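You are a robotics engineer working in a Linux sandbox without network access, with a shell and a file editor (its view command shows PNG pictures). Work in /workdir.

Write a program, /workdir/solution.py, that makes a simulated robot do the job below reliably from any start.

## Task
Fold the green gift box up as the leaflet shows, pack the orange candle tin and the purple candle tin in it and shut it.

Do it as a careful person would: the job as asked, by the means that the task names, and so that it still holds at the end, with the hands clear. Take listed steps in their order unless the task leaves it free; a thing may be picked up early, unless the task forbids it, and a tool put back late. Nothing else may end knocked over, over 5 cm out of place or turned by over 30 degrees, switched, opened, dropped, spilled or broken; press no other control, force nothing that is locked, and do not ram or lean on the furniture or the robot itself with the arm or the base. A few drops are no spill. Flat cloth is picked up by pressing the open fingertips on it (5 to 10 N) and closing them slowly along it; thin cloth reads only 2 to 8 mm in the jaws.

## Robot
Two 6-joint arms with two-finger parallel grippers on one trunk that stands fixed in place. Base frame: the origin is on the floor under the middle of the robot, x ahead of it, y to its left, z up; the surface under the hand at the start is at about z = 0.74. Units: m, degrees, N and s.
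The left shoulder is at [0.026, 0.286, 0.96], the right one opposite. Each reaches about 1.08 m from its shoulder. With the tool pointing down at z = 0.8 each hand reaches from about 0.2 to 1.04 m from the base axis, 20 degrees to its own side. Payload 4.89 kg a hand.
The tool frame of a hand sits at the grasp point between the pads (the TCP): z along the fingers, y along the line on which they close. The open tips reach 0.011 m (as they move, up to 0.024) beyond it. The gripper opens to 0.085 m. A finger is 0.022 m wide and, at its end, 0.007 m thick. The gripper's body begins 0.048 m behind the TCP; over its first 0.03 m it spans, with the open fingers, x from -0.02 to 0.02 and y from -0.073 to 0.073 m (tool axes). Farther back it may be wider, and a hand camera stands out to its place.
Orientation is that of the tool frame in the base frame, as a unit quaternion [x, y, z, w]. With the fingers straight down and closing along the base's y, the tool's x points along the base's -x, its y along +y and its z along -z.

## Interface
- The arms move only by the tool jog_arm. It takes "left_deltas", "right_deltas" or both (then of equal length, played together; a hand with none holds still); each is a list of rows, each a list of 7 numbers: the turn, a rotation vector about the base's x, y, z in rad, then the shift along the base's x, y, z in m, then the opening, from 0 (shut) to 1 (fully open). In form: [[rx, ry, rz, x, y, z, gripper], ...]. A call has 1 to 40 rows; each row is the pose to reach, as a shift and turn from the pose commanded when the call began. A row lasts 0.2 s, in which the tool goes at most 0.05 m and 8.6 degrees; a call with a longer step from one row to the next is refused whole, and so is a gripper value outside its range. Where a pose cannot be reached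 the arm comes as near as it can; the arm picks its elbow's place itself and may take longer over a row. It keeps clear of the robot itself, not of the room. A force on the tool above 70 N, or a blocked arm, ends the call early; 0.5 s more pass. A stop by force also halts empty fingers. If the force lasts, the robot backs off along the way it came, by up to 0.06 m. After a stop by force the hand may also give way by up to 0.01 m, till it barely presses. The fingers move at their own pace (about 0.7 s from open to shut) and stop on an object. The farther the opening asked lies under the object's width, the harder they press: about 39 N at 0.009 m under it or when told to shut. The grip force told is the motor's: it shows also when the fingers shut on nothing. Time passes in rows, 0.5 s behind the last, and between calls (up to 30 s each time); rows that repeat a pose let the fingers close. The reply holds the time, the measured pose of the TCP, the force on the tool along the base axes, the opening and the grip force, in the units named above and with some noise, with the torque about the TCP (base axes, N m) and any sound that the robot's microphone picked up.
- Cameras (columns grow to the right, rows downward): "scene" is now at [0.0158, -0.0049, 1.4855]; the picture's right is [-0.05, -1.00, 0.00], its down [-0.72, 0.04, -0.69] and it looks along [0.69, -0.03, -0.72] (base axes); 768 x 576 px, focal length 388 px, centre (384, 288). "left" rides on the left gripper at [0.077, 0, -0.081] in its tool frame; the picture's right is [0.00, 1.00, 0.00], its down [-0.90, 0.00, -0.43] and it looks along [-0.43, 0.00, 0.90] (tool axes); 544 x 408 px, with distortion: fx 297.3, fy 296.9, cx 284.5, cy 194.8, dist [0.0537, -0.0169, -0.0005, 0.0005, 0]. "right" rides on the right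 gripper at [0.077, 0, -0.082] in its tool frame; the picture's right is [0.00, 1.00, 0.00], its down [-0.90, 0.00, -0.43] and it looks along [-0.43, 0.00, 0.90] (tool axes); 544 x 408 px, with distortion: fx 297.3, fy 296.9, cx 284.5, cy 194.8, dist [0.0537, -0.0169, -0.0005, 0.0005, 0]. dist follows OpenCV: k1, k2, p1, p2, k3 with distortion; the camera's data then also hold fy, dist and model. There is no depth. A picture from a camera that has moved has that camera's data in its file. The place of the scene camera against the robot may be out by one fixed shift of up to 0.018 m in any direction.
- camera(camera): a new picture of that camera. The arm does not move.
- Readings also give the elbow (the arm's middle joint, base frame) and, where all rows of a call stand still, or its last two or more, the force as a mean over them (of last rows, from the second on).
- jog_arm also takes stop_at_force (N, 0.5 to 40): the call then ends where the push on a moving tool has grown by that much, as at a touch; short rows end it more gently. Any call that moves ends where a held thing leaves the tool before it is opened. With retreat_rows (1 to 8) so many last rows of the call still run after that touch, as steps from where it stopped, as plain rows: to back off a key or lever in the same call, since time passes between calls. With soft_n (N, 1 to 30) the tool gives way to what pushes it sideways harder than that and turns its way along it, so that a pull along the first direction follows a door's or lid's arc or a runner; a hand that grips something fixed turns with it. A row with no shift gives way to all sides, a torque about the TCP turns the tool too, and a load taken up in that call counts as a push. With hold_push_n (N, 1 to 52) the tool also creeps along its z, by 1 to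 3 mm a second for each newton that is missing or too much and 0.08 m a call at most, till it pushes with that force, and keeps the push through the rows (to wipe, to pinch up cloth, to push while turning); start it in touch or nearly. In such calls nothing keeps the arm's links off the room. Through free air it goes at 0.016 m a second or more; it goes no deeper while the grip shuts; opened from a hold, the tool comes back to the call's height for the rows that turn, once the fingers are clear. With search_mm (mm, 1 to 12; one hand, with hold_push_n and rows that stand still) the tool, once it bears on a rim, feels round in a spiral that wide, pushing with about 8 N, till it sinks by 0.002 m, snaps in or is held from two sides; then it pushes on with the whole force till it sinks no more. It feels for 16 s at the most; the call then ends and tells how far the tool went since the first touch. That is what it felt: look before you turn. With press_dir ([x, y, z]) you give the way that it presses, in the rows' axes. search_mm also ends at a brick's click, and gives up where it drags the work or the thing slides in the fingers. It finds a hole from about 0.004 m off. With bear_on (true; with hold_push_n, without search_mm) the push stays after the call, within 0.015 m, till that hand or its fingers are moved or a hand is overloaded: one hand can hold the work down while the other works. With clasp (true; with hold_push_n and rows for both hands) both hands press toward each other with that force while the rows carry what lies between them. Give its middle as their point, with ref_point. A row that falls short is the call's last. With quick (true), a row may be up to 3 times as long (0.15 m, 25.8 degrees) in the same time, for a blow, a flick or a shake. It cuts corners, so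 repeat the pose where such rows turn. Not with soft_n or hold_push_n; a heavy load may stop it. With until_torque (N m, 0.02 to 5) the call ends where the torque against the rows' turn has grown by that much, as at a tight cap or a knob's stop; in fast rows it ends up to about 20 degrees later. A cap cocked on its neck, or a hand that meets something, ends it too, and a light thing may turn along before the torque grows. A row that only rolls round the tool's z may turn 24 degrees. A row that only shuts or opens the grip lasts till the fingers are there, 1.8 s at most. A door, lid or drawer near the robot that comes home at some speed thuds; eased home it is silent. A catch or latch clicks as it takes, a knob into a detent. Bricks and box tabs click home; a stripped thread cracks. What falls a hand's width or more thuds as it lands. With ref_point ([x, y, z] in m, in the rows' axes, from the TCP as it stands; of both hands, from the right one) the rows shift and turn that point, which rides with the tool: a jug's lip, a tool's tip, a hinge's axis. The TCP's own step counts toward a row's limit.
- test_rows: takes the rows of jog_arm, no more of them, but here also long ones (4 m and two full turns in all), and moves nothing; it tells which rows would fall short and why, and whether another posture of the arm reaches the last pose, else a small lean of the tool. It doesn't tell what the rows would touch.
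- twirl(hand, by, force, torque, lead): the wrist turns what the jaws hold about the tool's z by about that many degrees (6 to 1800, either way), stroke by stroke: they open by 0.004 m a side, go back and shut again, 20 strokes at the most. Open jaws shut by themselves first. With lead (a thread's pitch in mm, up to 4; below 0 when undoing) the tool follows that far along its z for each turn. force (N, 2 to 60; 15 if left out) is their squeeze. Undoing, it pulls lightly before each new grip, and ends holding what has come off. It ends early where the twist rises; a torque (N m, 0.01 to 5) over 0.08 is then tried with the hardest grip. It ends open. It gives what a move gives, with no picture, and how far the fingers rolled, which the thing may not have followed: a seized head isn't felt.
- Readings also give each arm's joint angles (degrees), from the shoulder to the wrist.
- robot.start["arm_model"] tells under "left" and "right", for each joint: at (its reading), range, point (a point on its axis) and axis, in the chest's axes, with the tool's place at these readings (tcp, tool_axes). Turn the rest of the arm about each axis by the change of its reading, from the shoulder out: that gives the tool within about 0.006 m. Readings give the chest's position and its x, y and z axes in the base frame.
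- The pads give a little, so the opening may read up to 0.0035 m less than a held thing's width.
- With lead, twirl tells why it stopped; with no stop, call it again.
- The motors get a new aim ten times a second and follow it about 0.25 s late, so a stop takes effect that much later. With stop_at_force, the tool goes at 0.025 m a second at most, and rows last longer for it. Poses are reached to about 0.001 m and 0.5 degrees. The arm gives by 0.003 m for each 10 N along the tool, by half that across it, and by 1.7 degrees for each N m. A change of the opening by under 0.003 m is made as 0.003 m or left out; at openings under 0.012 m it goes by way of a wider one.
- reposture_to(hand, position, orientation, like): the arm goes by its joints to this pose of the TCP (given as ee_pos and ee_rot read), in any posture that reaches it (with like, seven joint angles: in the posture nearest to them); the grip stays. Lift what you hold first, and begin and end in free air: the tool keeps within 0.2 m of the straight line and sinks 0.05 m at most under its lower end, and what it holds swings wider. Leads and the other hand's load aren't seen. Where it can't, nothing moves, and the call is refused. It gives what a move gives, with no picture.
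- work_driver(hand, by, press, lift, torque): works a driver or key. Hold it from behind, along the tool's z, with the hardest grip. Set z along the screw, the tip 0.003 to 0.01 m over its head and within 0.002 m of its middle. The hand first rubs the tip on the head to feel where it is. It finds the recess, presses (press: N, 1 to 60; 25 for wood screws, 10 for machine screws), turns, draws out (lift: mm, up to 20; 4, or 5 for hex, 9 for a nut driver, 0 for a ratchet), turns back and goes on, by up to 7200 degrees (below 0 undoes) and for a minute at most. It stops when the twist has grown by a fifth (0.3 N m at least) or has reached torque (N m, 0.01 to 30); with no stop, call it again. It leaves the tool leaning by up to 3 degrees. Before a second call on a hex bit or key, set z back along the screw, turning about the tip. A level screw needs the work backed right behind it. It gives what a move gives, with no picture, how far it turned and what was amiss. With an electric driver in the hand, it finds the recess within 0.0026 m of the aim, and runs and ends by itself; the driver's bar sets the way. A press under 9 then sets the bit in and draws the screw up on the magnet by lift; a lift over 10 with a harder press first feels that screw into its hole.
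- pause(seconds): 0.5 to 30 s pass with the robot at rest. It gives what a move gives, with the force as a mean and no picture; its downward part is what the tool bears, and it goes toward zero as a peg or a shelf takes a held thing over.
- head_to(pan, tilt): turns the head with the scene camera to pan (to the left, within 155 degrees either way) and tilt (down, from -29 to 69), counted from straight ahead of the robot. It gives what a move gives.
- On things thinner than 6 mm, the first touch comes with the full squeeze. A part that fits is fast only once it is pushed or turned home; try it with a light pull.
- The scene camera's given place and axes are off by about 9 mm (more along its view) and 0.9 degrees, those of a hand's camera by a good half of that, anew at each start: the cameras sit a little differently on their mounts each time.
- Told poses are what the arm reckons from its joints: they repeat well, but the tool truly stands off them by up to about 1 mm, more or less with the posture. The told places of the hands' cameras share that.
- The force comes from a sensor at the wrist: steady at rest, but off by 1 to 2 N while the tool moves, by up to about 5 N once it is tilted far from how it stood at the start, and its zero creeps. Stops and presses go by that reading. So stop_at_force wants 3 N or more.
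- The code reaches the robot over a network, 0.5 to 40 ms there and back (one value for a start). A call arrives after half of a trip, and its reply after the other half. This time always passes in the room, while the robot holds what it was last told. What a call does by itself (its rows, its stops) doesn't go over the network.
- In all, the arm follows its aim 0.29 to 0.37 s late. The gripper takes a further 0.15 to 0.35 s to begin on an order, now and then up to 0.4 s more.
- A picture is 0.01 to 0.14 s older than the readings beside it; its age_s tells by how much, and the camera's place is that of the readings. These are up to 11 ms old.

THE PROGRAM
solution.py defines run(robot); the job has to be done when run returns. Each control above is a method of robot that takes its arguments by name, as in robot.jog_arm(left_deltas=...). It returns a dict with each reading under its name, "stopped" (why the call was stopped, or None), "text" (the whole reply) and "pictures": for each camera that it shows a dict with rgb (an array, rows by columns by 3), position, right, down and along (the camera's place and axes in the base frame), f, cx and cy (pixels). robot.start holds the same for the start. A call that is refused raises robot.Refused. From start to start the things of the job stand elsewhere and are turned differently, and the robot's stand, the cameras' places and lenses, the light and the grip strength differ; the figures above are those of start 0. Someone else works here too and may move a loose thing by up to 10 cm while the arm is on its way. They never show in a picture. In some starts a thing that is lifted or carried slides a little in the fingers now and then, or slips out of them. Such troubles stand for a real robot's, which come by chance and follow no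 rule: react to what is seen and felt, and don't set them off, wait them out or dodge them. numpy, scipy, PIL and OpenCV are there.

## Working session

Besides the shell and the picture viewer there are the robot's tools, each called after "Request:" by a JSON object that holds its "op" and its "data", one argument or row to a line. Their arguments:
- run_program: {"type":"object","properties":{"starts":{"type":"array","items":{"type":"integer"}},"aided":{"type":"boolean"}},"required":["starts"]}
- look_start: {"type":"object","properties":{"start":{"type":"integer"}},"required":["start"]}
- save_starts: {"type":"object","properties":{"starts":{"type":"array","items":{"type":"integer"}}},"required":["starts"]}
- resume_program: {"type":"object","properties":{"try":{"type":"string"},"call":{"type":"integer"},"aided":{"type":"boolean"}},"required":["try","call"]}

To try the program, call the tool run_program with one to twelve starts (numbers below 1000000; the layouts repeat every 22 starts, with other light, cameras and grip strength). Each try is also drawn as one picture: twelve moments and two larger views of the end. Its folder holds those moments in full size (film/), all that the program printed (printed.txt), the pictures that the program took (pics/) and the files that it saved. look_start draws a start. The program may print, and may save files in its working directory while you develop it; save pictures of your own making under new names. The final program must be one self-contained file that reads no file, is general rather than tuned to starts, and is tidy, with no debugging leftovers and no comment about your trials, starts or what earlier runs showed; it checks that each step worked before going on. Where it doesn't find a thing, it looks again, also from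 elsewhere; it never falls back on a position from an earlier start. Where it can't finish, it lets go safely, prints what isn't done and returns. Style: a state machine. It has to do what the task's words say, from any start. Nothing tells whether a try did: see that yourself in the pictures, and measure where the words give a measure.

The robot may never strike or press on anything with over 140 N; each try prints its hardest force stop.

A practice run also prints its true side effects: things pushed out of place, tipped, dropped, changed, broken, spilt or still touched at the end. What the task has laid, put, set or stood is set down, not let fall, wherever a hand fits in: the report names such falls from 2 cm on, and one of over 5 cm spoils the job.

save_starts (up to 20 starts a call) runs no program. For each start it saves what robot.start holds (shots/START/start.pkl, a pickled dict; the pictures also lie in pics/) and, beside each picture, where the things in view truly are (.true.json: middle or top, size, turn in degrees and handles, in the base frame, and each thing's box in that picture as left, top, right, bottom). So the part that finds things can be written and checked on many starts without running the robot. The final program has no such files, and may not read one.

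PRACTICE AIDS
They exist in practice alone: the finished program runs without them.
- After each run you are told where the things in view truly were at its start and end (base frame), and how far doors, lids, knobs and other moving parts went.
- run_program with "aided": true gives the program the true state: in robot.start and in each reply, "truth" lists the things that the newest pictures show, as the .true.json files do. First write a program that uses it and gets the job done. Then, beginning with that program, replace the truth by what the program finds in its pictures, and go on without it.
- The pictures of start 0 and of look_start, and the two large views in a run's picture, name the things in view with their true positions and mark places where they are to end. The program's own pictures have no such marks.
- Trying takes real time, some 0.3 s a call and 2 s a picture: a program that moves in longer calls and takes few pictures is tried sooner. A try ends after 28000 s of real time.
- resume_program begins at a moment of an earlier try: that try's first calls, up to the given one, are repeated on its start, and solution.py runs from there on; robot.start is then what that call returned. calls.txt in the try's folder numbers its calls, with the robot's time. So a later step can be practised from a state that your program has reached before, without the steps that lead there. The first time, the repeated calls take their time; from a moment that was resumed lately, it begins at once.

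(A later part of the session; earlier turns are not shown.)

```bash
cd /workdir; ls; wc -l src/*.py dev/*.py; cat mk.sh; cat src/a_geom.py
```

```text
dev
mk.sh
pics
runs
shots
solution.py
src
start0
   266 src/a_geom.py
   117 src/b_robot.py
   331 src/c_see.py
   133 src/d_plan.py
   267 src/e_job.py
   384 src/f_main.py
     4 dev/blob.py
    18 dev/common.py
    47 dev/dbg.py
    19 dev/e1.py
    12 dev/e10.py
    48 dev/e11.py
    22 dev/e12.py
    20 dev/e13.py
     9 dev/e14.py
    20 dev/e15.py
    37 dev/e16.py
    18 dev/e17.py
    42 dev/e18.py
    16 dev/e19.py
    18 dev/e2.py
    13 dev/e20.py
     7 dev/e21.py
    24 dev/e22.py
    22 dev/e23.py
    11 dev/e24.py
     5 dev/e25.py
    10 dev/e26.py
    11 dev/e27.py
     7 dev/e28.py
     7 dev/e29.py
    15 dev/e3.py
    24 dev/e30.py
    24 dev/e31.py
    25 dev/e4.py
    21 dev/e5.py
    18 dev/e6.py
    31 dev/e7.py
    21 dev/e8.py
    14 dev/e9.py
    54 dev/fake.py
    20 dev/g1.py
    20 dev/g2.py
    15 dev/g3.py
    12 dev/g4.py
    39 dev/kin.py
    56 dev/lib0.py
     6 dev/mkresume.py
    10 dev/mont.py
    19 dev/p1.py
    16 dev/p2.py
    13 dev/p3.py
     4 dev/r_res.py
     2 dev/r_truth.py
    21 dev/t1.py
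     4 dev/t2.py
    33 dev/t3.py
     5 dev/t4.py
    10 dev/t5.py
    16 dev/t6.py
    18 dev/t7.py
    19 dev/t8.py
    57 dev/truthjob.py
  2627 total
#!/bin/sh
cd /workdir; cat src/a_geom.py src/b_robot.py src/c_see.py src/d_plan.py src/e_job.py src/f_main.py dev/dbg.py dev/truthjob.py "$@" > solution.py; python3 -c "import ast;ast.parse(open('/workdir/solution.py').read())"
"""Fold the green gift box, pack the two candle tins in it and shut it.

Lengths are in mm and angles in degrees, except at the robot's interface.
The box frame has u to the right, v toward the lid and z up; its origin is the
middle of the base, in the mid-plane of the card.
"""
import re
from collections import Counter
from enum import Enum
from functools import cached_property, lru_cache

import cv2
import numpy as np
from scipy.spatial.distance import cdist
from scipy.spatial.transform import Rotation

# ------------------------------------------------------------------ geometry

X, Y, Z = np.eye(3)


def vec(*a):
    return np.array(a, float)


def unit(v):
    v = np.asarray(v, float)
    return v / np.linalg.norm(v)


def sin(a):
    return np.sin(np.radians(a))


def cos(a):
    return np.cos(np.radians(a))


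def azimuth(v):
    return np.degrees(np.arctan2(v[1], v[0]))


def wrap(a):
    return (a + 180) % 360 - 180


def cross(a, b):
    return np.array([a[1] * b[2] - a[2] * b[1], a[2] * b[0] - a[0] * b[2], a[0] * b[1] - a[1] * b[0]])


def shift(p):
    T = np.eye(4)
    T[:3, 3] = p
    return T


def turn(axis, angle, about=(0, 0, 0)):
    """Rotation about the line along a unit axis through a point."""
    x, y, z = axis
    K = np.array([[0, -z, y], [z, 0, -x], [-y, x, 0]])
    T = np.eye(4)
    T[:3, :3] += sin(angle) * K + (1 - cos(angle)) * K @ K
    T[:3, 3] = about - T[:3, :3] @ about
    return T


def frame(p, z, x):
    """Pose at p with its z axis along z and its x axis as near as can be to x."""
    z = unit(z)
    x = unit(x - z * np.dot(x, z))
    T = shift(p)
    T[:3, :3] = np.column_stack([x, cross(z, x), z])
    return T


def inv(T):
    U = np.eye(4)
    U[:3, :3] = T[:3, :3].T
    U[:3, 3] = -U[:3, :3] @ T[:3, 3]
    return U


def apply(T, points):
    return np.asarray(points, float) @ T[:3, :3].T + T[:3, 3]


def rotvec(A, B):
    """Rotation vector (rad, base axes) that takes pose A's axes to pose B's."""
    return Rotation.from_matrix(B[:3, :3] @ A[:3, :3].T).as_rotvec()


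def blend(A, B, t):
    T = shift(A[:3, 3] + t * (B[:3, 3] - A[:3, 3]))
    T[:3, :3] = Rotation.from_rotvec(t * rotvec(A, B)).as_matrix() @ A[:3, :3]
    return T


# ------------------------------------------------------------------ the box

CARD = 2.9
HALF = CARD / 2


class Panel:
    """A convex piece of the blank, hinged to its parent. `out` points from the hinge into it."""

    def __init__(self, parent, hinge, out, outline):
        self.parent, self.hinge, self.out = parent, vec(*hinge, 0), vec(*out, 0)
        self.axis = cross(self.out, Z)
        pts = np.array(outline, float)
        if np.sum(pts[:, 0] * np.roll(pts[:, 1], -1) - pts[:, 1] * np.roll(pts[:, 0], -1)) < 0:
            pts = pts[::-1]
        self.outline = pts
        self.corners = np.column_stack([pts, np.zeros(len(pts))])
        self.low, self.high = self.corners.min(0) - HALF, self.corners.max(0) + HALF


def blank_panels():
    def both(half):
        return half + [(-u, v) for u, v in half[::-1]]

    panels = {
        'base': Panel(None, (0, 0), (1, 0), both([(88.3, -54), (88.3, 54)])),
        'front': Panel('base', (0, -54), (0, -1), both([(85, -120.5), (85, -54)])),
        'back': Panel('base', (0, 54), (0, 1), both([(85, 54), (85, 121.2)])),
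        'lid': Panel('back', (0, 121.2), (0, 1), both([(76.5, 121.2), (76.5, 225.5)])),
        'tuck': Panel('lid', (0, 225.5), (0, 1),
                      both([(71, 225.5), (71, 262), (69, 272), (63.5, 280), (56, 284.3), (47, 285.5)])),
    }
    ear = [(85, 57), (130, 57), (133.5, 61), (133.5, 103), (109, 116.3), (85, 118)]
    wing = [(76.5, 123), (88, 126), (100, 132), (110, 140), (121, 151.5), (133.5, 168.5), (133.5, 198), (76.5, 218)]
    for s, side in ((1, 'R'), (-1, 'L')):
        def add(name, parent, u, outline):
            panels[name + side] = Panel(parent, (s * u, 0), (s, 0), [(s * a, b) for a, b in outline])
        add('frontear', 'front', 85, [(u, -v) for u, v in ear])
        add('backear', 'back', 85, ear)
        add('wing', 'lid', 76.5, wing)
        add('outer', 'base', 88.3, [(88.3, -55), (155.3, -55), (155.3, 55), (88.3, 55)])
        add('top', 'outer' + side, 155.3, [(155.3, -51), (162.1, -51), (162.1, 51), (155.3, 51)])
        add('inner', 'top' + side, 162.1, [(162.1, -51), (225.5, -47.7), (225.5, 47.7), (162.1, 51)])
    return panels


PANELS = blank_panels()
SIDE = {1: 'R', -1: 'L'}


class Box:
    """Where the box stands (pose of its frame) and how far each of its creases is folded."""

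    def __init__(self, pose, angles=None):
        self.pose = pose
        self.angles = {name: 0.0 for name in PANELS}
        self.angles.update(angles or {})

    def changed(self, pose=None, **angles):
        return Box(self.pose if pose is None else pose, {**self.angles, **angles})

    @cached_property
    def frames(self):
        """For each panel, the map from its place in the flat blank to the robot's base frame."""
        out = {}
        for name, p in PANELS.items():
            out[name] = self.pose if p.parent is None else out[p.parent] @ turn(p.axis, self.angles[name], p.hinge)
        return out

    def clearance(self, balls, skip=(), far=40.0):
        """Gap between balls and the card, or `far` if it is wider."""
        for name, T in self.frames.items():
            if name not in skip:
                panel = PANELS[name]
                q = (balls[:, :3] - T[:3, 3]) @ T[:3, :3]
                near = (np.maximum(panel.low - q, q - panel.high).max(1) - balls[:, 3]) < far
                if near.any():
                    far = min(far, (panel_distance(panel, q[near]) - balls[near, 3]).min())
        return far


def panel_distance(panel, q):
    a = panel.outline
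    e = np.roll(a, -1, 0) - a
    d = q[:, None, :2] - a
    t = np.clip((d * e).sum(2) / (e * e).sum(1), 0, 1)
    flat = np.linalg.norm(d - t[..., None] * e, axis=2).min(1)
    flat[(e[:, 0] * d[..., 1] - e[:, 1] * d[..., 0] >= 0).all(1)] = 0
    return np.hypot(flat, np.maximum(np.abs(q[:, 2]) - HALF, 0))


# ------------------------------------------------------------------ hands and arms

OPEN = 85.0
SHOULDER = vec(60, -420, 960)
JOINT_LOW, JOINT_HIGH = vec(-170, -95, 2, -66, -170, -175), vec(170, 112, 164, 273, 170, 175)


def reach(width):
    """How far the fingertips stand beyond the TCP at an opening."""
    return np.sqrt(57.5 ** 2 - (width / 2 - 5.7) ** 2) - 33.5


@lru_cache(None)
def hand_balls(width):
    """The gripper and its camera as balls (x, y, z, radius) in the tool frame."""
    d, h = reach(width), width / 2
    knuckle = vec(52 + 0.13 * width, -64 - 0.1 * width)
    finger = [(x, h + 3.5, d - z, 3.5) for x in (-7.5, 0, 7.5) for z in (3.5, 12, 22, 32)]
    finger += [(x, h + 8, d - z, r) for x in (-4, 4) for z, r in ((10, 4), (20, 5), (31, 6.5))]
    finger += [(x, h + y, d - z, 7) for x in (-7, 7) for y, z in ((7, 44), (16, 47.5), (25, 51))]
    for t in (0, 0.33, 0.66):
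        finger += [(x, (h + 7) * (1 - t) + 13.2 * t, (d - 44) * (1 - t) - 77.5 * t, 7) for x in (-13, 13)]
    for t in (0.33, 0.66, 1):
        finger += [(x, *(vec(h + 25, d - 51) * (1 - t) + knuckle * t), 9) for x in (-5, 5)]
    finger += [(0, *(knuckle * 0.5 + vec(30.6, -84) * 0.5), 13)]
    balls = finger + [(x, -y, z, r) for x, y, z, r in finger]
    balls += [(x, y, -60, 11) for x in (-9, 9) for y in (-10, 10)]
    balls += [(0, y, -85, 24) for y in (-20, 0, 20)] + [(0, 0, -112, 38), (0, 0, -140, 39)]
    balls += [(-42, y, z, 16) for y in (-10, 10) for z in (-98, -113)]
    balls += [(50, 0, -120, 14)] + [(80, y, -98, 21) for y in (-10, 10)]
    return np.array(balls, float)


MIRROR = np.diag([1.0, -1, 1, 1])


def arm_posture(hand, T):
    """Joint angles, arm balls and the reach to spare for a tool pose (wrist not flipped)."""
    if hand == 'left':
        T = MIRROR @ T @ MIRROR
    x, z = T[:3, 0], T[:3, 2]
    wrist = T[:3, 3] - 242 * z
    w = wrist - SHOULDER
    q1 = azimuth(w) - np.degrees(np.arcsin(min(1, 134 / np.hypot(w[0], w[1]))))
    e, n = vec(cos(q1), sin(q1), 0), vec(-sin(q1), cos(q1), 0)
    link = unit(cross(z, n))
    bend = wrist - 100 * link
    r, h = (bend - SHOULDER) @ e, bend[2] - SHOULDER[2]
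    span = np.hypot(r, h)
    q3 = np.degrees(np.arccos(np.clip((span ** 2 - 425 ** 2 - 392 ** 2) / (2 * 425 * 392), -1, 1)))
    q2 = azimuth((h, r)) - azimuth((425 + 392 * cos(q3), 392 * sin(q3)))
    q4 = q2 + q3 + azimuth((link @ e, link[2]))
    q5 = np.degrees(np.arccos(np.clip(z @ n, -1, 1)))
    q6 = azimuth((-x @ link, -x @ cross(z, link)))
    elbow = SHOULDER + 425 * (e * sin(q2) + Z * cos(q2))
    chain = [(elbow + 138 * n, elbow + 7 * n, 62, 3), (elbow + 7 * n, bend - 127 * n, 46, 9),
             (bend - 160 * n, bend + 20 * n, 44, 6), (bend - 20 * link, wrist, 44, 4),
             (wrist - 20 * z, wrist + 70 * z, 42, 4)]
    balls = np.vstack([np.column_stack([np.linspace(a, b, k), np.full(k, rad)]) for a, b, rad, k in chain])
    if hand == 'left':
        balls[:, 1] *= -1
    return vec(q1, q2, q3, q4, q5, q6), balls, 817 - span


def posture_margin(q, spare):
    """Roughly the degrees left before a joint's end, a stretched elbow or the wrist's singularity."""
    return min((q - JOINT_LOW).min(), (JOINT_HIGH - q).min(), spare - 5, q[4] - 18, 162 - q[4])


def body_balls(hand, T, width):
    balls = hand_balls(round(width)).copy()
    balls[:, :3] = apply(T, balls[:, :3])
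    return np.vstack([balls, arm_posture(hand, T)[1]])


def gap(a, b):
    """Clearance between two sets of balls."""
    return (cdist(a[:, :3], b[:, :3]) - a[:, None, 3] - b[:, 3]).min()
```

```bash
cd /workdir; cat src/b_robot.py src/d_plan.py
```

```text
# ------------------------------------------------------------------ the robot

HANDS = ('left', 'right')
OTHER = {'left': 'right', 'right': 'left'}
OUTWARD = {'left': 1, 'right': -1}


class Trouble(Exception):
    """A step did not come out as it should."""


def tool_path(start, waypoints, step=40, turn_step=8):
    """Rows (pose, opening) from a start row through waypoints, in steps no longer than given."""
    rows, (T0, w0) = [], start
    for T1, w1 in waypoints:
        n = max(np.linalg.norm(T1[:3, 3] - T0[:3, 3]) / step, np.degrees(np.linalg.norm(rotvec(T0, T1))) / turn_step)
        n = max(1, int(np.ceil(n - 1e-6)))
        rows += [(blend(T0, T1, k / n), w0 + (w1 - w0) * k / n) for k in range(1, n + 1)]
        T0, w0 = T1, w1
    return rows


class Arms:
    """Moves the hands through absolute poses and keeps the latest readings."""

    def __init__(self, robot):
        self.robot, self.reply = robot, robot.start
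        self.aim = {h: (self.pose(h), min(OPEN, self.width(h))) for h in HANDS}
        self.loads = {}
        self.clicks = 0

    def pose(self, hand):
        T = shift(1000 * np.array(self.reply[hand + '_ee_pos']))
        T[:3, :3] = Rotation.from_quat(self.reply[hand + '_ee_rot']).as_matrix()
        return T

    def width(self, hand):
        return 1000 * self.reply[hand + '_grip_width']

    def force(self, hand):
        return np.array(self.reply.get(hand + '_mean force') or self.reply[hand + '_wrist_force'], float)

    def sync(self, hand):
        self.aim[hand] = (self.pose(hand), self.aim[hand][1])

    def play(self, rows, **options):
        """Plays rows for one or both hands; returns True if a touch that was asked for ended them."""
        total = max(len(r) for r in rows.values())
        rows = {h: r + r[-1:] * (total - len(r)) for h, r in rows.items()}
        done = alarms = 0
        while done < total:
            n = min(40, total - done)
            for h, r in rows.items():
                turned = [np.linalg.norm(rotvec(self.aim[h][0], T)) > 2.8 for T, _ in r[done:done + n]]
                n = turned.index(True) if any(turned) else n
            self.jog({h: r[done:done + n] for h, r in rows.items()}, options)
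            stopped = self.reply['stopped']
            if stopped and 'left the tool' in stopped and alarms < 5:
                alarms += 1
                self.check_loads()
                done += int(re.search(r'row (\d+)', stopped).group(1)) - 1
                for h, r in rows.items():
                    self.aim[h] = (self.pose(h), r[done][1])
                    self.jog({h: tool_path(self.aim[h], [r[done]], 20, 6)}, {})
                    self.aim[h] = r[done]
                continue
            done += n
            self.check_loads()
            astray = False
            for h, r in rows.items():
                self.aim[h] = r[done - 1]
                short = (np.linalg.norm(self.pose(h)[:3, 3] - r[done - 1][0][:3, 3]) > 15
                         or np.linalg.norm(rotvec(self.pose(h), r[done - 1][0])) > 0.12)
                if short or stopped or 'hold_push_n' in options:
                    self.sync(h)
                astray |= short
            if stopped and 'stop_at_force' in options and 'blocked' not in stopped:
                return True
            if stopped or (astray and not options):
                raise Trouble(stopped or 'a hand did not get where it was sent')
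        return False

    def jog(self, rows, options):
        deltas = {h + '_deltas': [[*rotvec(self.aim[h][0], T).tolist(),
                                   *((T[:3, 3] - self.aim[h][0][:3, 3]) / 1000).tolist(),
                                   float(np.clip(w / OPEN, 0, 1))] for T, w in r] for h, r in rows.items()}
        self.take(self.robot.jog_arm(**deltas, **options))

    def take(self, reply):
        self.reply = reply
        self.clicks += sum(line.count('click') for line in reply['text'].splitlines() if line.startswith('heard'))

    def check_loads(self):
        for hand, least in self.loads.items():
            if self.width(hand) < least:
                for h in HANDS:
                    self.sync(h)
                raise Trouble(f'the {hand} hand lost what it held')

    def move(self, hand, waypoints, step=40, turn_step=8, **options):
        return self.play({hand: tool_path(self.aim[hand], waypoints, step, turn_step)}, **options)

    def grip(self, hand, width):
        return self.play({hand: [(self.aim[hand][0], width)]})

    def pause(self, seconds):
        self.take(self.robot.pause(seconds=seconds))

    def turn_head(self, pan, tilt):
        self.take(self.robot.head_to(pan=pan, tilt=tilt))

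    def picture(self, camera):
        reply = self.robot.camera(camera=camera)
        self.reply = {**self.reply, **reply}
        return reply['pictures'][camera]


# ------------------------------------------------------------------ keeping clear

def tip_pose(p, z, x, width=0.0):
    """Tool pose whose fingertips, at that opening, are centred on p."""
    z = unit(z)
    return frame(np.array(p, float) - z * reach(width), z, x)


def watch_pose(eye, target, roll=0.0):
    """Tool pose that aims the hand's camera from a place at a point."""
    along = unit(np.subtract(target, eye))
    right = cross(along * (1, 1, 0), along)
    return frame(eye, along, right) @ turn(Z, roll) @ inv(frame((77, 0, -81), (-0.43, 0, 0.9), Y))


def flipped(T):
    """The same grasp with the hand's camera on the other side."""
    return T @ turn(Z, 180)


def backed(T, by):
    return T @ shift((0, 0, -by))


def raised(T, by):
    return shift((0, 0, by)) @ T


def swing(hand, A, B, t):
    """A pose between two others that lets the last wrist joint go the way it can."""
    z = unit((1 - t) * A[:3, 2] + t * B[:3, 2] - Z * t * (1 - t) * max(0, -A[:3, 2] @ B[:3, 2]) * 4)
    T = frame((1 - t) * A[:3, 3] + t * B[:3, 3], z, X if abs(z[0]) < 0.9 else Y)
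    roll = (1 - t) * arm_posture(hand, A)[0][5] + t * arm_posture(hand, B)[0][5] - arm_posture(hand, T)[0][5]
    return T @ turn(Z, roll if hand == 'right' else -roll)


class Room:
    """What the hands have to keep clear of, and ways through it."""

    def __init__(self, arms):
        self.arms = arms
        self.edge = None
        self.box = None
        self.things = np.zeros((0, 4))

    def balls(self, hand):
        return body_balls(hand, *self.arms.aim[hand])

    def clearance(self, hand, T, width, box=None, skip=(), other=None, tips=True):
        """Least margin of a pose to the arm's limits, the table, the box, the other arm and things."""
        q, _, spare = arm_posture(hand, T)
        balls = body_balls(hand, T, width)
        if not tips:
            balls = balls[balls[:, 3] > 6.6]
        over = balls[:, 2] - TABLE
        if self.edge is not None:
            outside = np.maximum(0, -apply(inv(self.edge), balls[:, :3])[:, 0])
            over = np.where(outside > 0, np.hypot(outside, np.maximum(over, 0)), over)
        margins = [posture_margin(q, spare), (over - balls[:, 3]).min()]
        near = balls[balls[:, 2] - balls[:, 3] < TABLE + 330]
        if box is not None and len(near):
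            margins.append(box.clearance(near, skip))
        if other is not None:
            margins.append(gap(balls, other) - 8)
        if len(self.things) and len(near):
            margins.append(gap(near, self.things))
        return min(margins)

    def score(self, hand, poses, width=3, skip=(), other=None):
        """Least margin along (tool pose, box) pairs of a move in which the fingertips may touch."""
        joints = np.array([arm_posture(hand, T)[0] for T, _ in poses])
        if np.abs(np.diff(joints, axis=0)).max(initial=0) > 150:
            return -100.0
        return min(self.clearance(hand, T, width, box, skip, other, tips=False) for T, box in poses)

    def free_rows(self, hand, stops, width):
        rows, (A, _) = [], self.arms.aim[hand]
        for B in stops:
            n = int(np.ceil(max(np.linalg.norm(B[:3, 3] - A[:3, 3]) / 45,
                                np.degrees(np.arccos(np.clip(A[:3, 2] @ B[:3, 2], -1, 1))) / 8,
                                abs(arm_posture(hand, A)[0][5] - arm_posture(hand, B)[0][5]) / 8, 1)))
            rows += tool_path((A, width), [(swing(hand, A, B, k / n), width) for k in range(1, n + 1)], 48, 8.4)
            A = B
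        return rows

    def route(self, hand, goal, width):
        """Rows that take a hand through free air to a pose: the first way that is clear, else the best."""
        start, other = self.arms.aim[hand][0], self.balls(OTHER[hand])
        ends = [self.clearance(hand, T, width, self.box, other=other) for T in (start, goal)]
        ways = [[goal]]
        for top in (TABLE + 140, TABLE + 220, TABLE + 300):
            a, b = (raised(T, max(0, top - T[2, 3])) for T in (start, goal))
            ways += [[b, goal], [a, goal], [a, b, goal]]
            for out in (280, 420):
                via = swing(hand, a, b, 0.5)
                via = frame((560, OUTWARD[hand] * out, via[2, 3]), -Z, via[:3, 0])
                ways += [[via, goal], [a, via, b, goal]]
        best = None
        for way in ways:
            rows = self.free_rows(hand, way, width)
            worst = 1e9
            for T, _ in rows[:-1]:
                allowed = min(12, *(e - 1 + 0.15 * np.linalg.norm(T[:3, 3] - E[:3, 3]) for e, E in zip(ends, (start, goal))))
                worst = min(worst, self.clearance(hand, T, width, self.box, other=other) - allowed)
                if best and worst < best[0]:
                    break
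            if best is None or worst > best[0]:
                best = (worst, rows)
            if worst >= 0:
                break
        if best[0] < -8:
            raise Trouble(f'no clear way for the {hand} hand')
        return best[1]

    def travel(self, hand, goal, width):
        self.arms.play({hand: self.route(hand, goal, width) + [(goal, width)]})
        if np.linalg.norm(self.arms.pose(hand)[:3, 3] - goal[:3, 3]) > 1.5:
            self.arms.sync(hand)
            self.arms.move(hand, [(goal, width)])

    def rest_pose(self, hand):
        """Out of the way, with the camera on the box."""
        return watch_pose((520, 430 * OUTWARD[hand], TABLE + 390), self.box.pose[:3, 3] + 50 * Z + 40 * self.box.pose[:3, 1])


def best_of(options, score, least=0.0, what='a step'):
    """The option with the highest score, which has to reach a least value."""
    scores = [score(o) for o in options]
    if max(scores) < least:
        raise Trouble(f'no room for {what} ({max(scores):.0f})')
    return options[int(np.argmax(scores))]
```

```bash
cd /workdir; cat src/c_see.py
```

```text
# ------------------------------------------------------------------ pictures

TABLE = 740.0
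CAMERAS = ('scene',) + HANDS
TIN_RADIUS, TIN_HEIGHT = 27.5, 22.0
TIN_HUES = {'orange': 24.0, 'purple': 282.0}


def sample(image, pixels):
    pixels = np.asarray(pixels, np.float32)
    return cv2.remap(image, pixels[..., 0], pixels[..., 1], cv2.INTER_LINEAR, borderMode=cv2.BORDER_REPLICATE)


def square(n):
    return np.ones((n, n), np.uint8)


def small_motion(d):
    """Pose from a shift and a rotation vector in degrees."""
    T = shift(d[:3])
    T[:3, :3] = Rotation.from_rotvec(d[3:], degrees=True).as_matrix()
    return T


class View:
    """A picture, the place of its camera, and the parts of the robot that may hide things in it."""

    def __init__(self, camera, picture, blockers, mounts):
        self.camera, self.blockers, self.mounts = camera, blockers, mounts
        self.told = shift(1000 * np.array(picture['position']))
        self.told[:3, :3] = np.column_stack([picture[k] for k in ('right', 'down', 'along')])
        self.focal = vec(picture['f'], picture.get('fy', picture['f']))
        self.centre = vec(picture['cx'], picture['cy'])
        self.lens = np.array(picture.get('dist', np.zeros(5)), float)
        rgb = cv2.GaussianBlur(np.asarray(picture['rgb'], np.float32), (0, 0), 0.6)
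        pale = rgb[(rgb.min(2) > 90) & (rgb.min(2) > 0.72 * rgb.max(2)) & (rgb.max(2) < 250)]
        white = np.median(pale, axis=0) if len(pale) > 2000 else np.ones(3, np.float32)
        self.rgb = rgb * (white.mean() / white)
        self.size = vec(rgb.shape[1], rgb.shape[0])

    @property
    def pose(self):
        return self.told @ small_motion(self.mounts[self.camera])

    @cached_property
    def green(self):
        """Above 0 on the card and below 0 off it; 0 lies midway through a blurred edge."""
        r, g, b = cv2.split(self.rgb)
        excess = g - (r + b) / 2
        sure = (np.minimum(g - r, g - b) > 0.15 * (g + 15)).astype(np.uint8)
        level = cv2.dilate(excess * sure, square(5))
        soft = np.where(level > 0, np.clip(2 * excess / (level + 1e-3) - 1, -1, 1), -1).astype(np.float32)
        return np.maximum(soft, cv2.erode(sure, square(3)) * np.float32(2) - 1)

    def pixels(self, local):
        x, y = np.moveaxis(np.clip(local[..., :2] / np.maximum(local[..., 2:], 5), -3, 3), -1, 0)
        k1, k2, p1, p2, k3 = self.lens
        r = np.minimum(x * x + y * y, 1.6)
        gain = 1 + r * (k1 + r * (k2 + r * k3))
        return self.centre + self.focal * np.stack([x * gain + 2 * p1 * x * y + p2 * (r + 2 * x * x),
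                                                    y * gain + p1 * (r + 2 * y * y) + 2 * p2 * x * y], -1)

    def project(self, points):
        return self.pixels(apply(inv(self.pose), points))

    def on_plane(self, pixels, z):
        """Where the rays through pixels meet the level z."""
        K = np.array([[self.focal[0], 0, self.centre[0]], [0, self.focal[1], self.centre[1]], [0, 0, 1]])
        flat = cv2.undistortPoints(np.array(pixels, float).reshape(-1, 1, 2), K, self.lens)[:, 0]
        T = self.pose
        rays = np.column_stack([flat, np.ones(len(flat))]) @ T[:3, :3].T
        return T[:3, 3] + rays * ((z - T[2, 3]) / np.minimum(rays[:, 2], -0.05))[:, None]

    def shows(self, points):
        """Which points lie in the picture and are not behind the robot."""
        T = self.pose
        local = apply(inv(T), points)
        px = self.pixels(local)
        seen = (local[:, 2] > 60) & (px > 4).all(1) & (px < self.size - 5).all(1)
        rays, centres = points[seen] - T[:3, 3], self.blockers[:, :3] - T[:3, 3]
        length = np.linalg.norm(rays, axis=1)[:, None]
        along = np.minimum(rays / length @ centres.T, length)
        off = (centres ** 2).sum(1) - 2 * along * (rays / length @ centres.T) + along ** 2
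        seen[seen] = ~((along > 0) & (off < (self.blockers[:, 3] * 1.15 + 3) ** 2)).any(1)
        return seen

    def top_view(self, image, xs, ys, z=TABLE):
        """The picture as a map of the level z, with rows along xs and columns along ys."""
        grid = np.stack(np.broadcast_arrays(xs[:, None], ys, z), -1)
        return sample(image, self.project(grid))


def find_edge(view):
    """Frame on the table's near edge, with x pointing into the table."""
    xs, ys = np.arange(380, 820.0), np.arange(-450, 350.0, 5)
    top = view.top_view(view.rgb[..., 0], xs, ys)
    bright = cv2.erode((top > 0.74 * np.percentile(top, 90)).astype(np.uint8), np.ones((12, 1), np.uint8), anchor=(0, 0))
    first = xs[bright.argmax(0)]
    lines = [(x, slope) for slope in np.arange(-0.2, 0.2, 0.005) for x in np.arange(450, 750.0, 2)]
    on_line = max((np.abs(first - x - slope * ys) < 3 for x, slope in lines), key=np.sum)
    if on_line.sum() < 30:
        return None
    slope, x = np.polyfit(ys[on_line], first[on_line], 1)
    return shift((x, 0, TABLE)) @ turn(Z, -np.degrees(np.arctan(slope)))


class TableMap:
    """How far each place on the table lies from anything but the table, the box and the tins."""

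    CELL = 5
    XS, YS = np.arange(300, 1300.0, CELL), np.arange(-800, 800.0, CELL)

    def __init__(self, view, edge, box, tins):
        top = view.top_view(view.rgb, self.XS, self.YS)
        grid = np.stack(np.broadcast_arrays(self.XS[:, None], self.YS, TABLE), -1)
        free = (top.min(2) > 0.5 * np.percentile(top.min(2), 90)) & (top.min(2) > 0.75 * top.max(2))
        free |= apply(inv(edge), grid)[..., 0] < 15
        free |= view.top_view(cv2.dilate(silhouette(box, view), square(7)), self.XS, self.YS) > 0
        for tin in tins:
            behind = tin + 12 * unit(tin - view.pose[:2, 3])
            free |= np.linalg.norm(grid[..., :2] - behind, axis=2) < TIN_RADIUS + 25
        self.distances = self.CELL * cv2.distanceTransform(free.astype(np.uint8), cv2.DIST_L2, 5)

    def room(self, points):
        points = np.atleast_2d(points)
        return sample(self.distances, (points[None, :, 1::-1] - (self.YS[0], self.XS[0])) / self.CELL)[0]


def tin_mask(view, colour):
    hue, saturation, value = cv2.split(cv2.cvtColor(view.rgb / np.float32(255), cv2.COLOR_RGB2HSV))
    least, spread = (0.56, 11) if colour == 'orange' else (0.3, 25)
    mask = (np.abs(wrap(hue - TIN_HUES[colour])) < spread) & (saturation > least) & (value > 0.1)
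    return cv2.morphologyEx(cv2.morphologyEx(mask.astype(np.uint8), cv2.MORPH_CLOSE, square(3)), cv2.MORPH_OPEN, square(3))


def find_tin(view, colour, floor=TABLE):
    """Middle of a standing tin, from the far half of its top rim, and the share of that half which shows."""
    eye, best = view.pose[:3, 3], (None, 0.0)
    for outline in cv2.findContours(tin_mask(view, colour), cv2.RETR_EXTERNAL, cv2.CHAIN_APPROX_NONE)[0]:
        rim = view.on_plane(outline[:, 0], floor + TIN_HEIGHT)[:, :2]
        if not 0.4 < cv2.contourArea(rim.astype(np.float32)) / (np.pi * TIN_RADIUS ** 2) < 2.2:
            continue
        away = unit(rim.mean(0) - eye[:2])
        middle = rim.mean(0) + away * (((rim - rim.mean(0)) @ away).max() - TIN_RADIUS)
        pixel = np.linalg.norm(vec(*middle, floor) - eye) / view.focal[0]
        for _ in range(10):
            radii = np.linalg.norm(rim - middle, axis=1)
            normals, miss = (rim - middle) / radii[:, None], radii + 1.4 * pixel - TIN_RADIUS
            pull = normals.T * (normals @ away > 0) / (1 + (miss / pixel) ** 2)
            middle = middle + np.linalg.solve(pull @ normals + 0.1 * np.eye(2), pull @ miss)
        on_rim = normals[(normals @ away > 0) & (np.abs(miss) < 0.8 + 1.2 * pixel)]
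        share = len(set(wrap(azimuth(on_rim.T) - azimuth(away)) // 18)) / 10
        if share > best[1] and 450 < middle[0] < 1200 and -600 < middle[1] < 750:
            best = (middle, share)
    return best


# ------------------------------------------------------------------ fitting the box to pictures

HINGES = [name for name, p in PANELS.items() if p.parent]


def hangs_on(name, hinge):
    return name == hinge or PANELS[name].parent is not None and hangs_on(PANELS[name].parent, hinge)


@lru_cache(None)
def outline_points(name):
    """Points along a panel's outline and their outward normals, without the tabs and the thumb notch."""
    corners, points, normals = PANELS[name].corners, [], []
    for a, b in zip(corners, np.roll(corners, -1, 0)):
        n = int(np.linalg.norm(b - a) / 6)
        for p in (a + (b - a) * (k + 0.5) / n for k in range(n)):
            if not (abs(p[0]) > 225 and 13 < abs(p[1]) < 43 or abs(p[0]) < 14 and p[1] < -120):
                points.append(p)
                normals.append(cross(unit(b - a), Z))
    return np.array(points), np.array(normals)


def first_hit(box, eye, points):
    """How far along the way from the eye to each point the ray first meets card (1 = at the point)."""
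    nearest = np.full(len(points), np.inf)
    for name, T in box.frames.items():
        e, q = apply(inv(T), eye), apply(inv(T), points)
        a = PANELS[name].outline
        inward = (np.roll(a, -1, 0) - a)[:, ::-1] * (-1, 1)
        for face in (-HALF, HALF):
            t = (face - e[2]) / (q[:, 2] - e[2] + 1e-9)
            xy = e[:2] + t[:, None] * (q[:, :2] - e[:2])
            hit = (t > 0) & (xy @ inward.T >= (a * inward).sum(1)).all(1)
            nearest[hit] = np.minimum(nearest[hit], t[hit])
    return nearest


def contour(box, view):
    """Points where the picture should pass from a green face to something else: panel, place, outward normal."""
    eye, parts = view.pose[:3, 3], []
    for i, (name, T) in enumerate(box.frames.items()):
        points, normals = outline_points(name)
        face = T[:3, 2] * np.sign((eye - T[:3, 3]) @ T[:3, 2])
        parts.append(np.column_stack([np.full(len(points), i), apply(T, points) + HALF * face,
                                      normals @ T[:3, :3].T, np.tile(face, (len(points), 1))]))
    data = np.vstack(parts)
    data = data[view.shows(data[:, 1:4])]
    panel, points, normals, faces = data[:, 0].astype(int), data[:, 1:4], data[:, 4:7], data[:, 7:]
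    distance = np.linalg.norm(eye - points, axis=1)[:, None]
    back, pixel = (eye - points) / distance, distance / view.focal[0]
    across = np.cross(np.cross(faces, normals), back)
    across *= np.sign((across * normals).sum(1))[:, None] / (np.linalg.norm(across, axis=1)[:, None] + 1e-9)
    visible = (first_hit(box, eye, points - 1.5 * pixel * across) > 1 - 14 / distance[:, 0]) & ((faces * back).sum(1) > 0.15)
    alone = np.isinf(first_hit(box, eye, points + 2 * pixel * across)) & np.isinf(first_hit(box, eye, points + 5 * pixel * across))
    cut = ((CARD * (normals * back).sum(1) > 1.3 * pixel[:, 0])
           & (first_hit(box, eye, points + 3.5 * normals) > 1 + 3 / distance[:, 0]))
    keep = visible & (alone | cut)
    return panel[keep], points[keep], (across * pixel)[keep]


def edge_offsets(view, points, across, span):
    """Pixels and image normals of contour points, and how far out the nearest end of the green lies."""
    px = view.project(points)
    normals = view.project(points + across) - px
    normals /= np.linalg.norm(normals, axis=1)[:, None]
    ts = np.arange(-span, span + 0.1, 0.5)
    profile = sample(view.green, px[:, None] + ts[:, None] * normals[:, None])
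    a, b = profile[:, :-1], profile[:, 1:]
    crossings = np.where((a > 0) & (b <= 0), ts[:-1] + 0.5 * a / np.maximum(a - b, 1e-6), np.inf)
    return px, normals, crossings[np.arange(len(px)), np.abs(crossings).argmin(1)]


def fit_box(box, views, spread, pose_spread, mount_spread=None, spans=(16, 10, 6, 4, 3, 3)):
    """Refines a box, and perhaps the cameras' mounts, by its contours; the spreads weigh the first guess.

    Returns the box, the share of its contour that was found, and the uncertainty of each crease.
    """
    cameras = list(mount_spread or ())
    prior = np.concatenate([pose_spread, [spread[h] for h in HINGES]] + [mount_spread[c] for c in cameras])
    mounts, guess = views[0].mounts, box
    x = np.concatenate([np.zeros(6 + len(HINGES))] + [mounts[c] for c in cameras])
    carries = np.array([[hangs_on(name, h) for h in HINGES] for name in PANELS])
    found, normal = 0.0, np.diag(prior ** -2.0)
    for span in spans:
        rows, misses = [np.zeros((0, len(x)))], [np.zeros(0)]
        for view in views:
            panel, points, across = contour(box, view)
            if len(points) < 3:
                continue
            px, normals, offsets = edge_offsets(view, points, across, span)
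            pull = np.column_stack([((view.project(points + 0.1 * e) - px) * normals).sum(1) / 0.1 for e in np.eye(3)])
            J = np.zeros((len(points), len(x)))
            J[:, :3], J[:, 3:6] = pull, np.radians(np.cross(points - box.pose[:3, 3], pull))
            for k, h in enumerate(HINGES):
                T, p = box.frames[h], PANELS[h]
                J[:, 6 + k] = carries[panel, k] * np.radians(np.cross(points - apply(T, p.hinge), pull) @ T[:3, :3] @ p.axis)
            if view.camera in cameras:
                k, T = 6 + len(HINGES) + 6 * cameras.index(view.camera), view.pose
                J[:, k:k + 6] = -np.hstack([pull @ T[:3, :3], np.radians(np.cross(points - T[:3, 3], pull)) @ T[:3, :3]])
            rows.append(J)
            misses.append(offsets)
        J, miss = np.vstack(rows), np.concatenate(misses)
        found = np.sum(np.abs(miss) < 1.5) / max(len(miss), 30)
        J, miss = J[np.isfinite(miss)], miss[np.isfinite(miss)]
        step = np.zeros(len(x))
        for scale in (span / 2, span / 3, span / 4):
            weights = 1 / (1 + ((miss - J @ step) / scale) ** 2) ** 2 / (scale + 0.75) ** 2
            normal = J.T @ (J * weights[:, None]) + np.diag(prior ** -2.0)
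            step = np.linalg.solve(normal, J.T @ (weights * miss) - x / prior ** 2)
        x += step
        pose = small_motion(x[:6])
        pose[:3, :3], pose[:3, 3] = pose[:3, :3] @ guess.pose[:3, :3], pose[:3, 3] + guess.pose[:3, 3]
        box = Box(pose, {h: guess.angles[h] + x[6 + k] for k, h in enumerate(HINGES)})
        for k, c in enumerate(cameras):
            mounts[c] = x[6 + len(HINGES) + 6 * k:][:6].copy()
    return box, found, dict(zip(HINGES, np.sqrt(np.diag(np.linalg.inv(normal)))[6:]))


@lru_cache(None)
def face_points(name):
    """A grid of points on a panel, away from its outline."""
    p = PANELS[name]
    grid = np.array([(u, v) for u in np.arange(p.low[0] + 8, p.high[0], 12) for v in np.arange(p.low[1] + 8, p.high[1], 12)])
    inside = [cv2.pointPolygonTest(p.outline.astype(np.float32), tuple(q), True) > 3 for q in grid]
    return np.column_stack([grid[inside], np.zeros(sum(inside))])


def silhouette(box, view):
    mask = np.zeros(view.rgb.shape[:2], np.uint8)
    for name, T in box.frames.items():
        cv2.fillPoly(mask, [np.round(8 * view.project(apply(T, PANELS[name].corners))).astype(np.int32)], 1, shift=3)
    return mask


def card_points(box):
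    return np.vstack([apply(T, face_points(name)) for name, T in box.frames.items()])


def find_blank(view):
    """First guess at the pose of the flat blank: the largest green patch on the table, at its best turn."""
    xs, ys, cell = np.arange(400, 1250.0, 4), np.arange(-700, 700.0, 4), 4
    green = (view.top_view(view.green, xs, ys) > 0).astype(np.uint8)
    count, labels, stats, middles = cv2.connectedComponentsWithStats(cv2.morphologyEx(green, cv2.MORPH_CLOSE, square(3)))
    points = card_points(Box(np.eye(4)))
    k = 1 + np.argmax(stats[1:, cv2.CC_STAT_AREA]) if count > 1 else 0
    if k == 0 or stats[k, cv2.CC_STAT_AREA] * cell ** 2 < 50000:
        return None
    middle, patch = vec(xs[0], ys[0], 0) + cell * vec(*middles[k][::-1], 0), (labels == k).astype(np.float32)
    poses = [shift(middle + (dx, dy, TABLE + HALF)) @ turn(Z, yaw) @ shift(-points.mean(0))
             for yaw in range(0, 360, 4) for dx in (-12, 0, 12) for dy in (-12, 0, 12)]
    return Box(max(poses, key=lambda T: sample(patch, (apply(T, points)[None, :, 1::-1] - (ys[0], xs[0])) / cell).sum()))


class Eyes:
    """Takes pictures, and keeps what has been learnt about how the cameras sit on their mounts."""

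    def __init__(self, arms):
        self.arms = arms
        self.mounts = {camera: np.zeros(6) for camera in CAMERAS}

    def view(self, camera):
        picture = self.arms.picture(camera)
        balls = np.vstack([body_balls(h, self.arms.pose(h), min(OPEN, self.arms.width(h))) for h in HANDS])
        apart = np.linalg.norm(balls[:, :3] - 1000 * np.array(picture['position']), axis=1) > 1.15 * balls[:, 3] + 25
        return View(camera, picture, balls[apart], self.mounts)

    def calibrate(self, box, views):
        """Fits the mounts of all cameras to views of the flat blank; returns it and the share of outline found."""
        spreads = {camera: np.repeat((15, 1.0) if camera == 'scene' else (5, 0.5), 3) for camera in CAMERAS}
        box, found, _ = fit_box(box, views, dict.fromkeys(HINGES, 0.1), vec(30, 30, 0.1, 0.03, 0.03, 10), spreads,
                                (24, 16, 10, 6, 4, 3, 3, 3))
        return box, found
```

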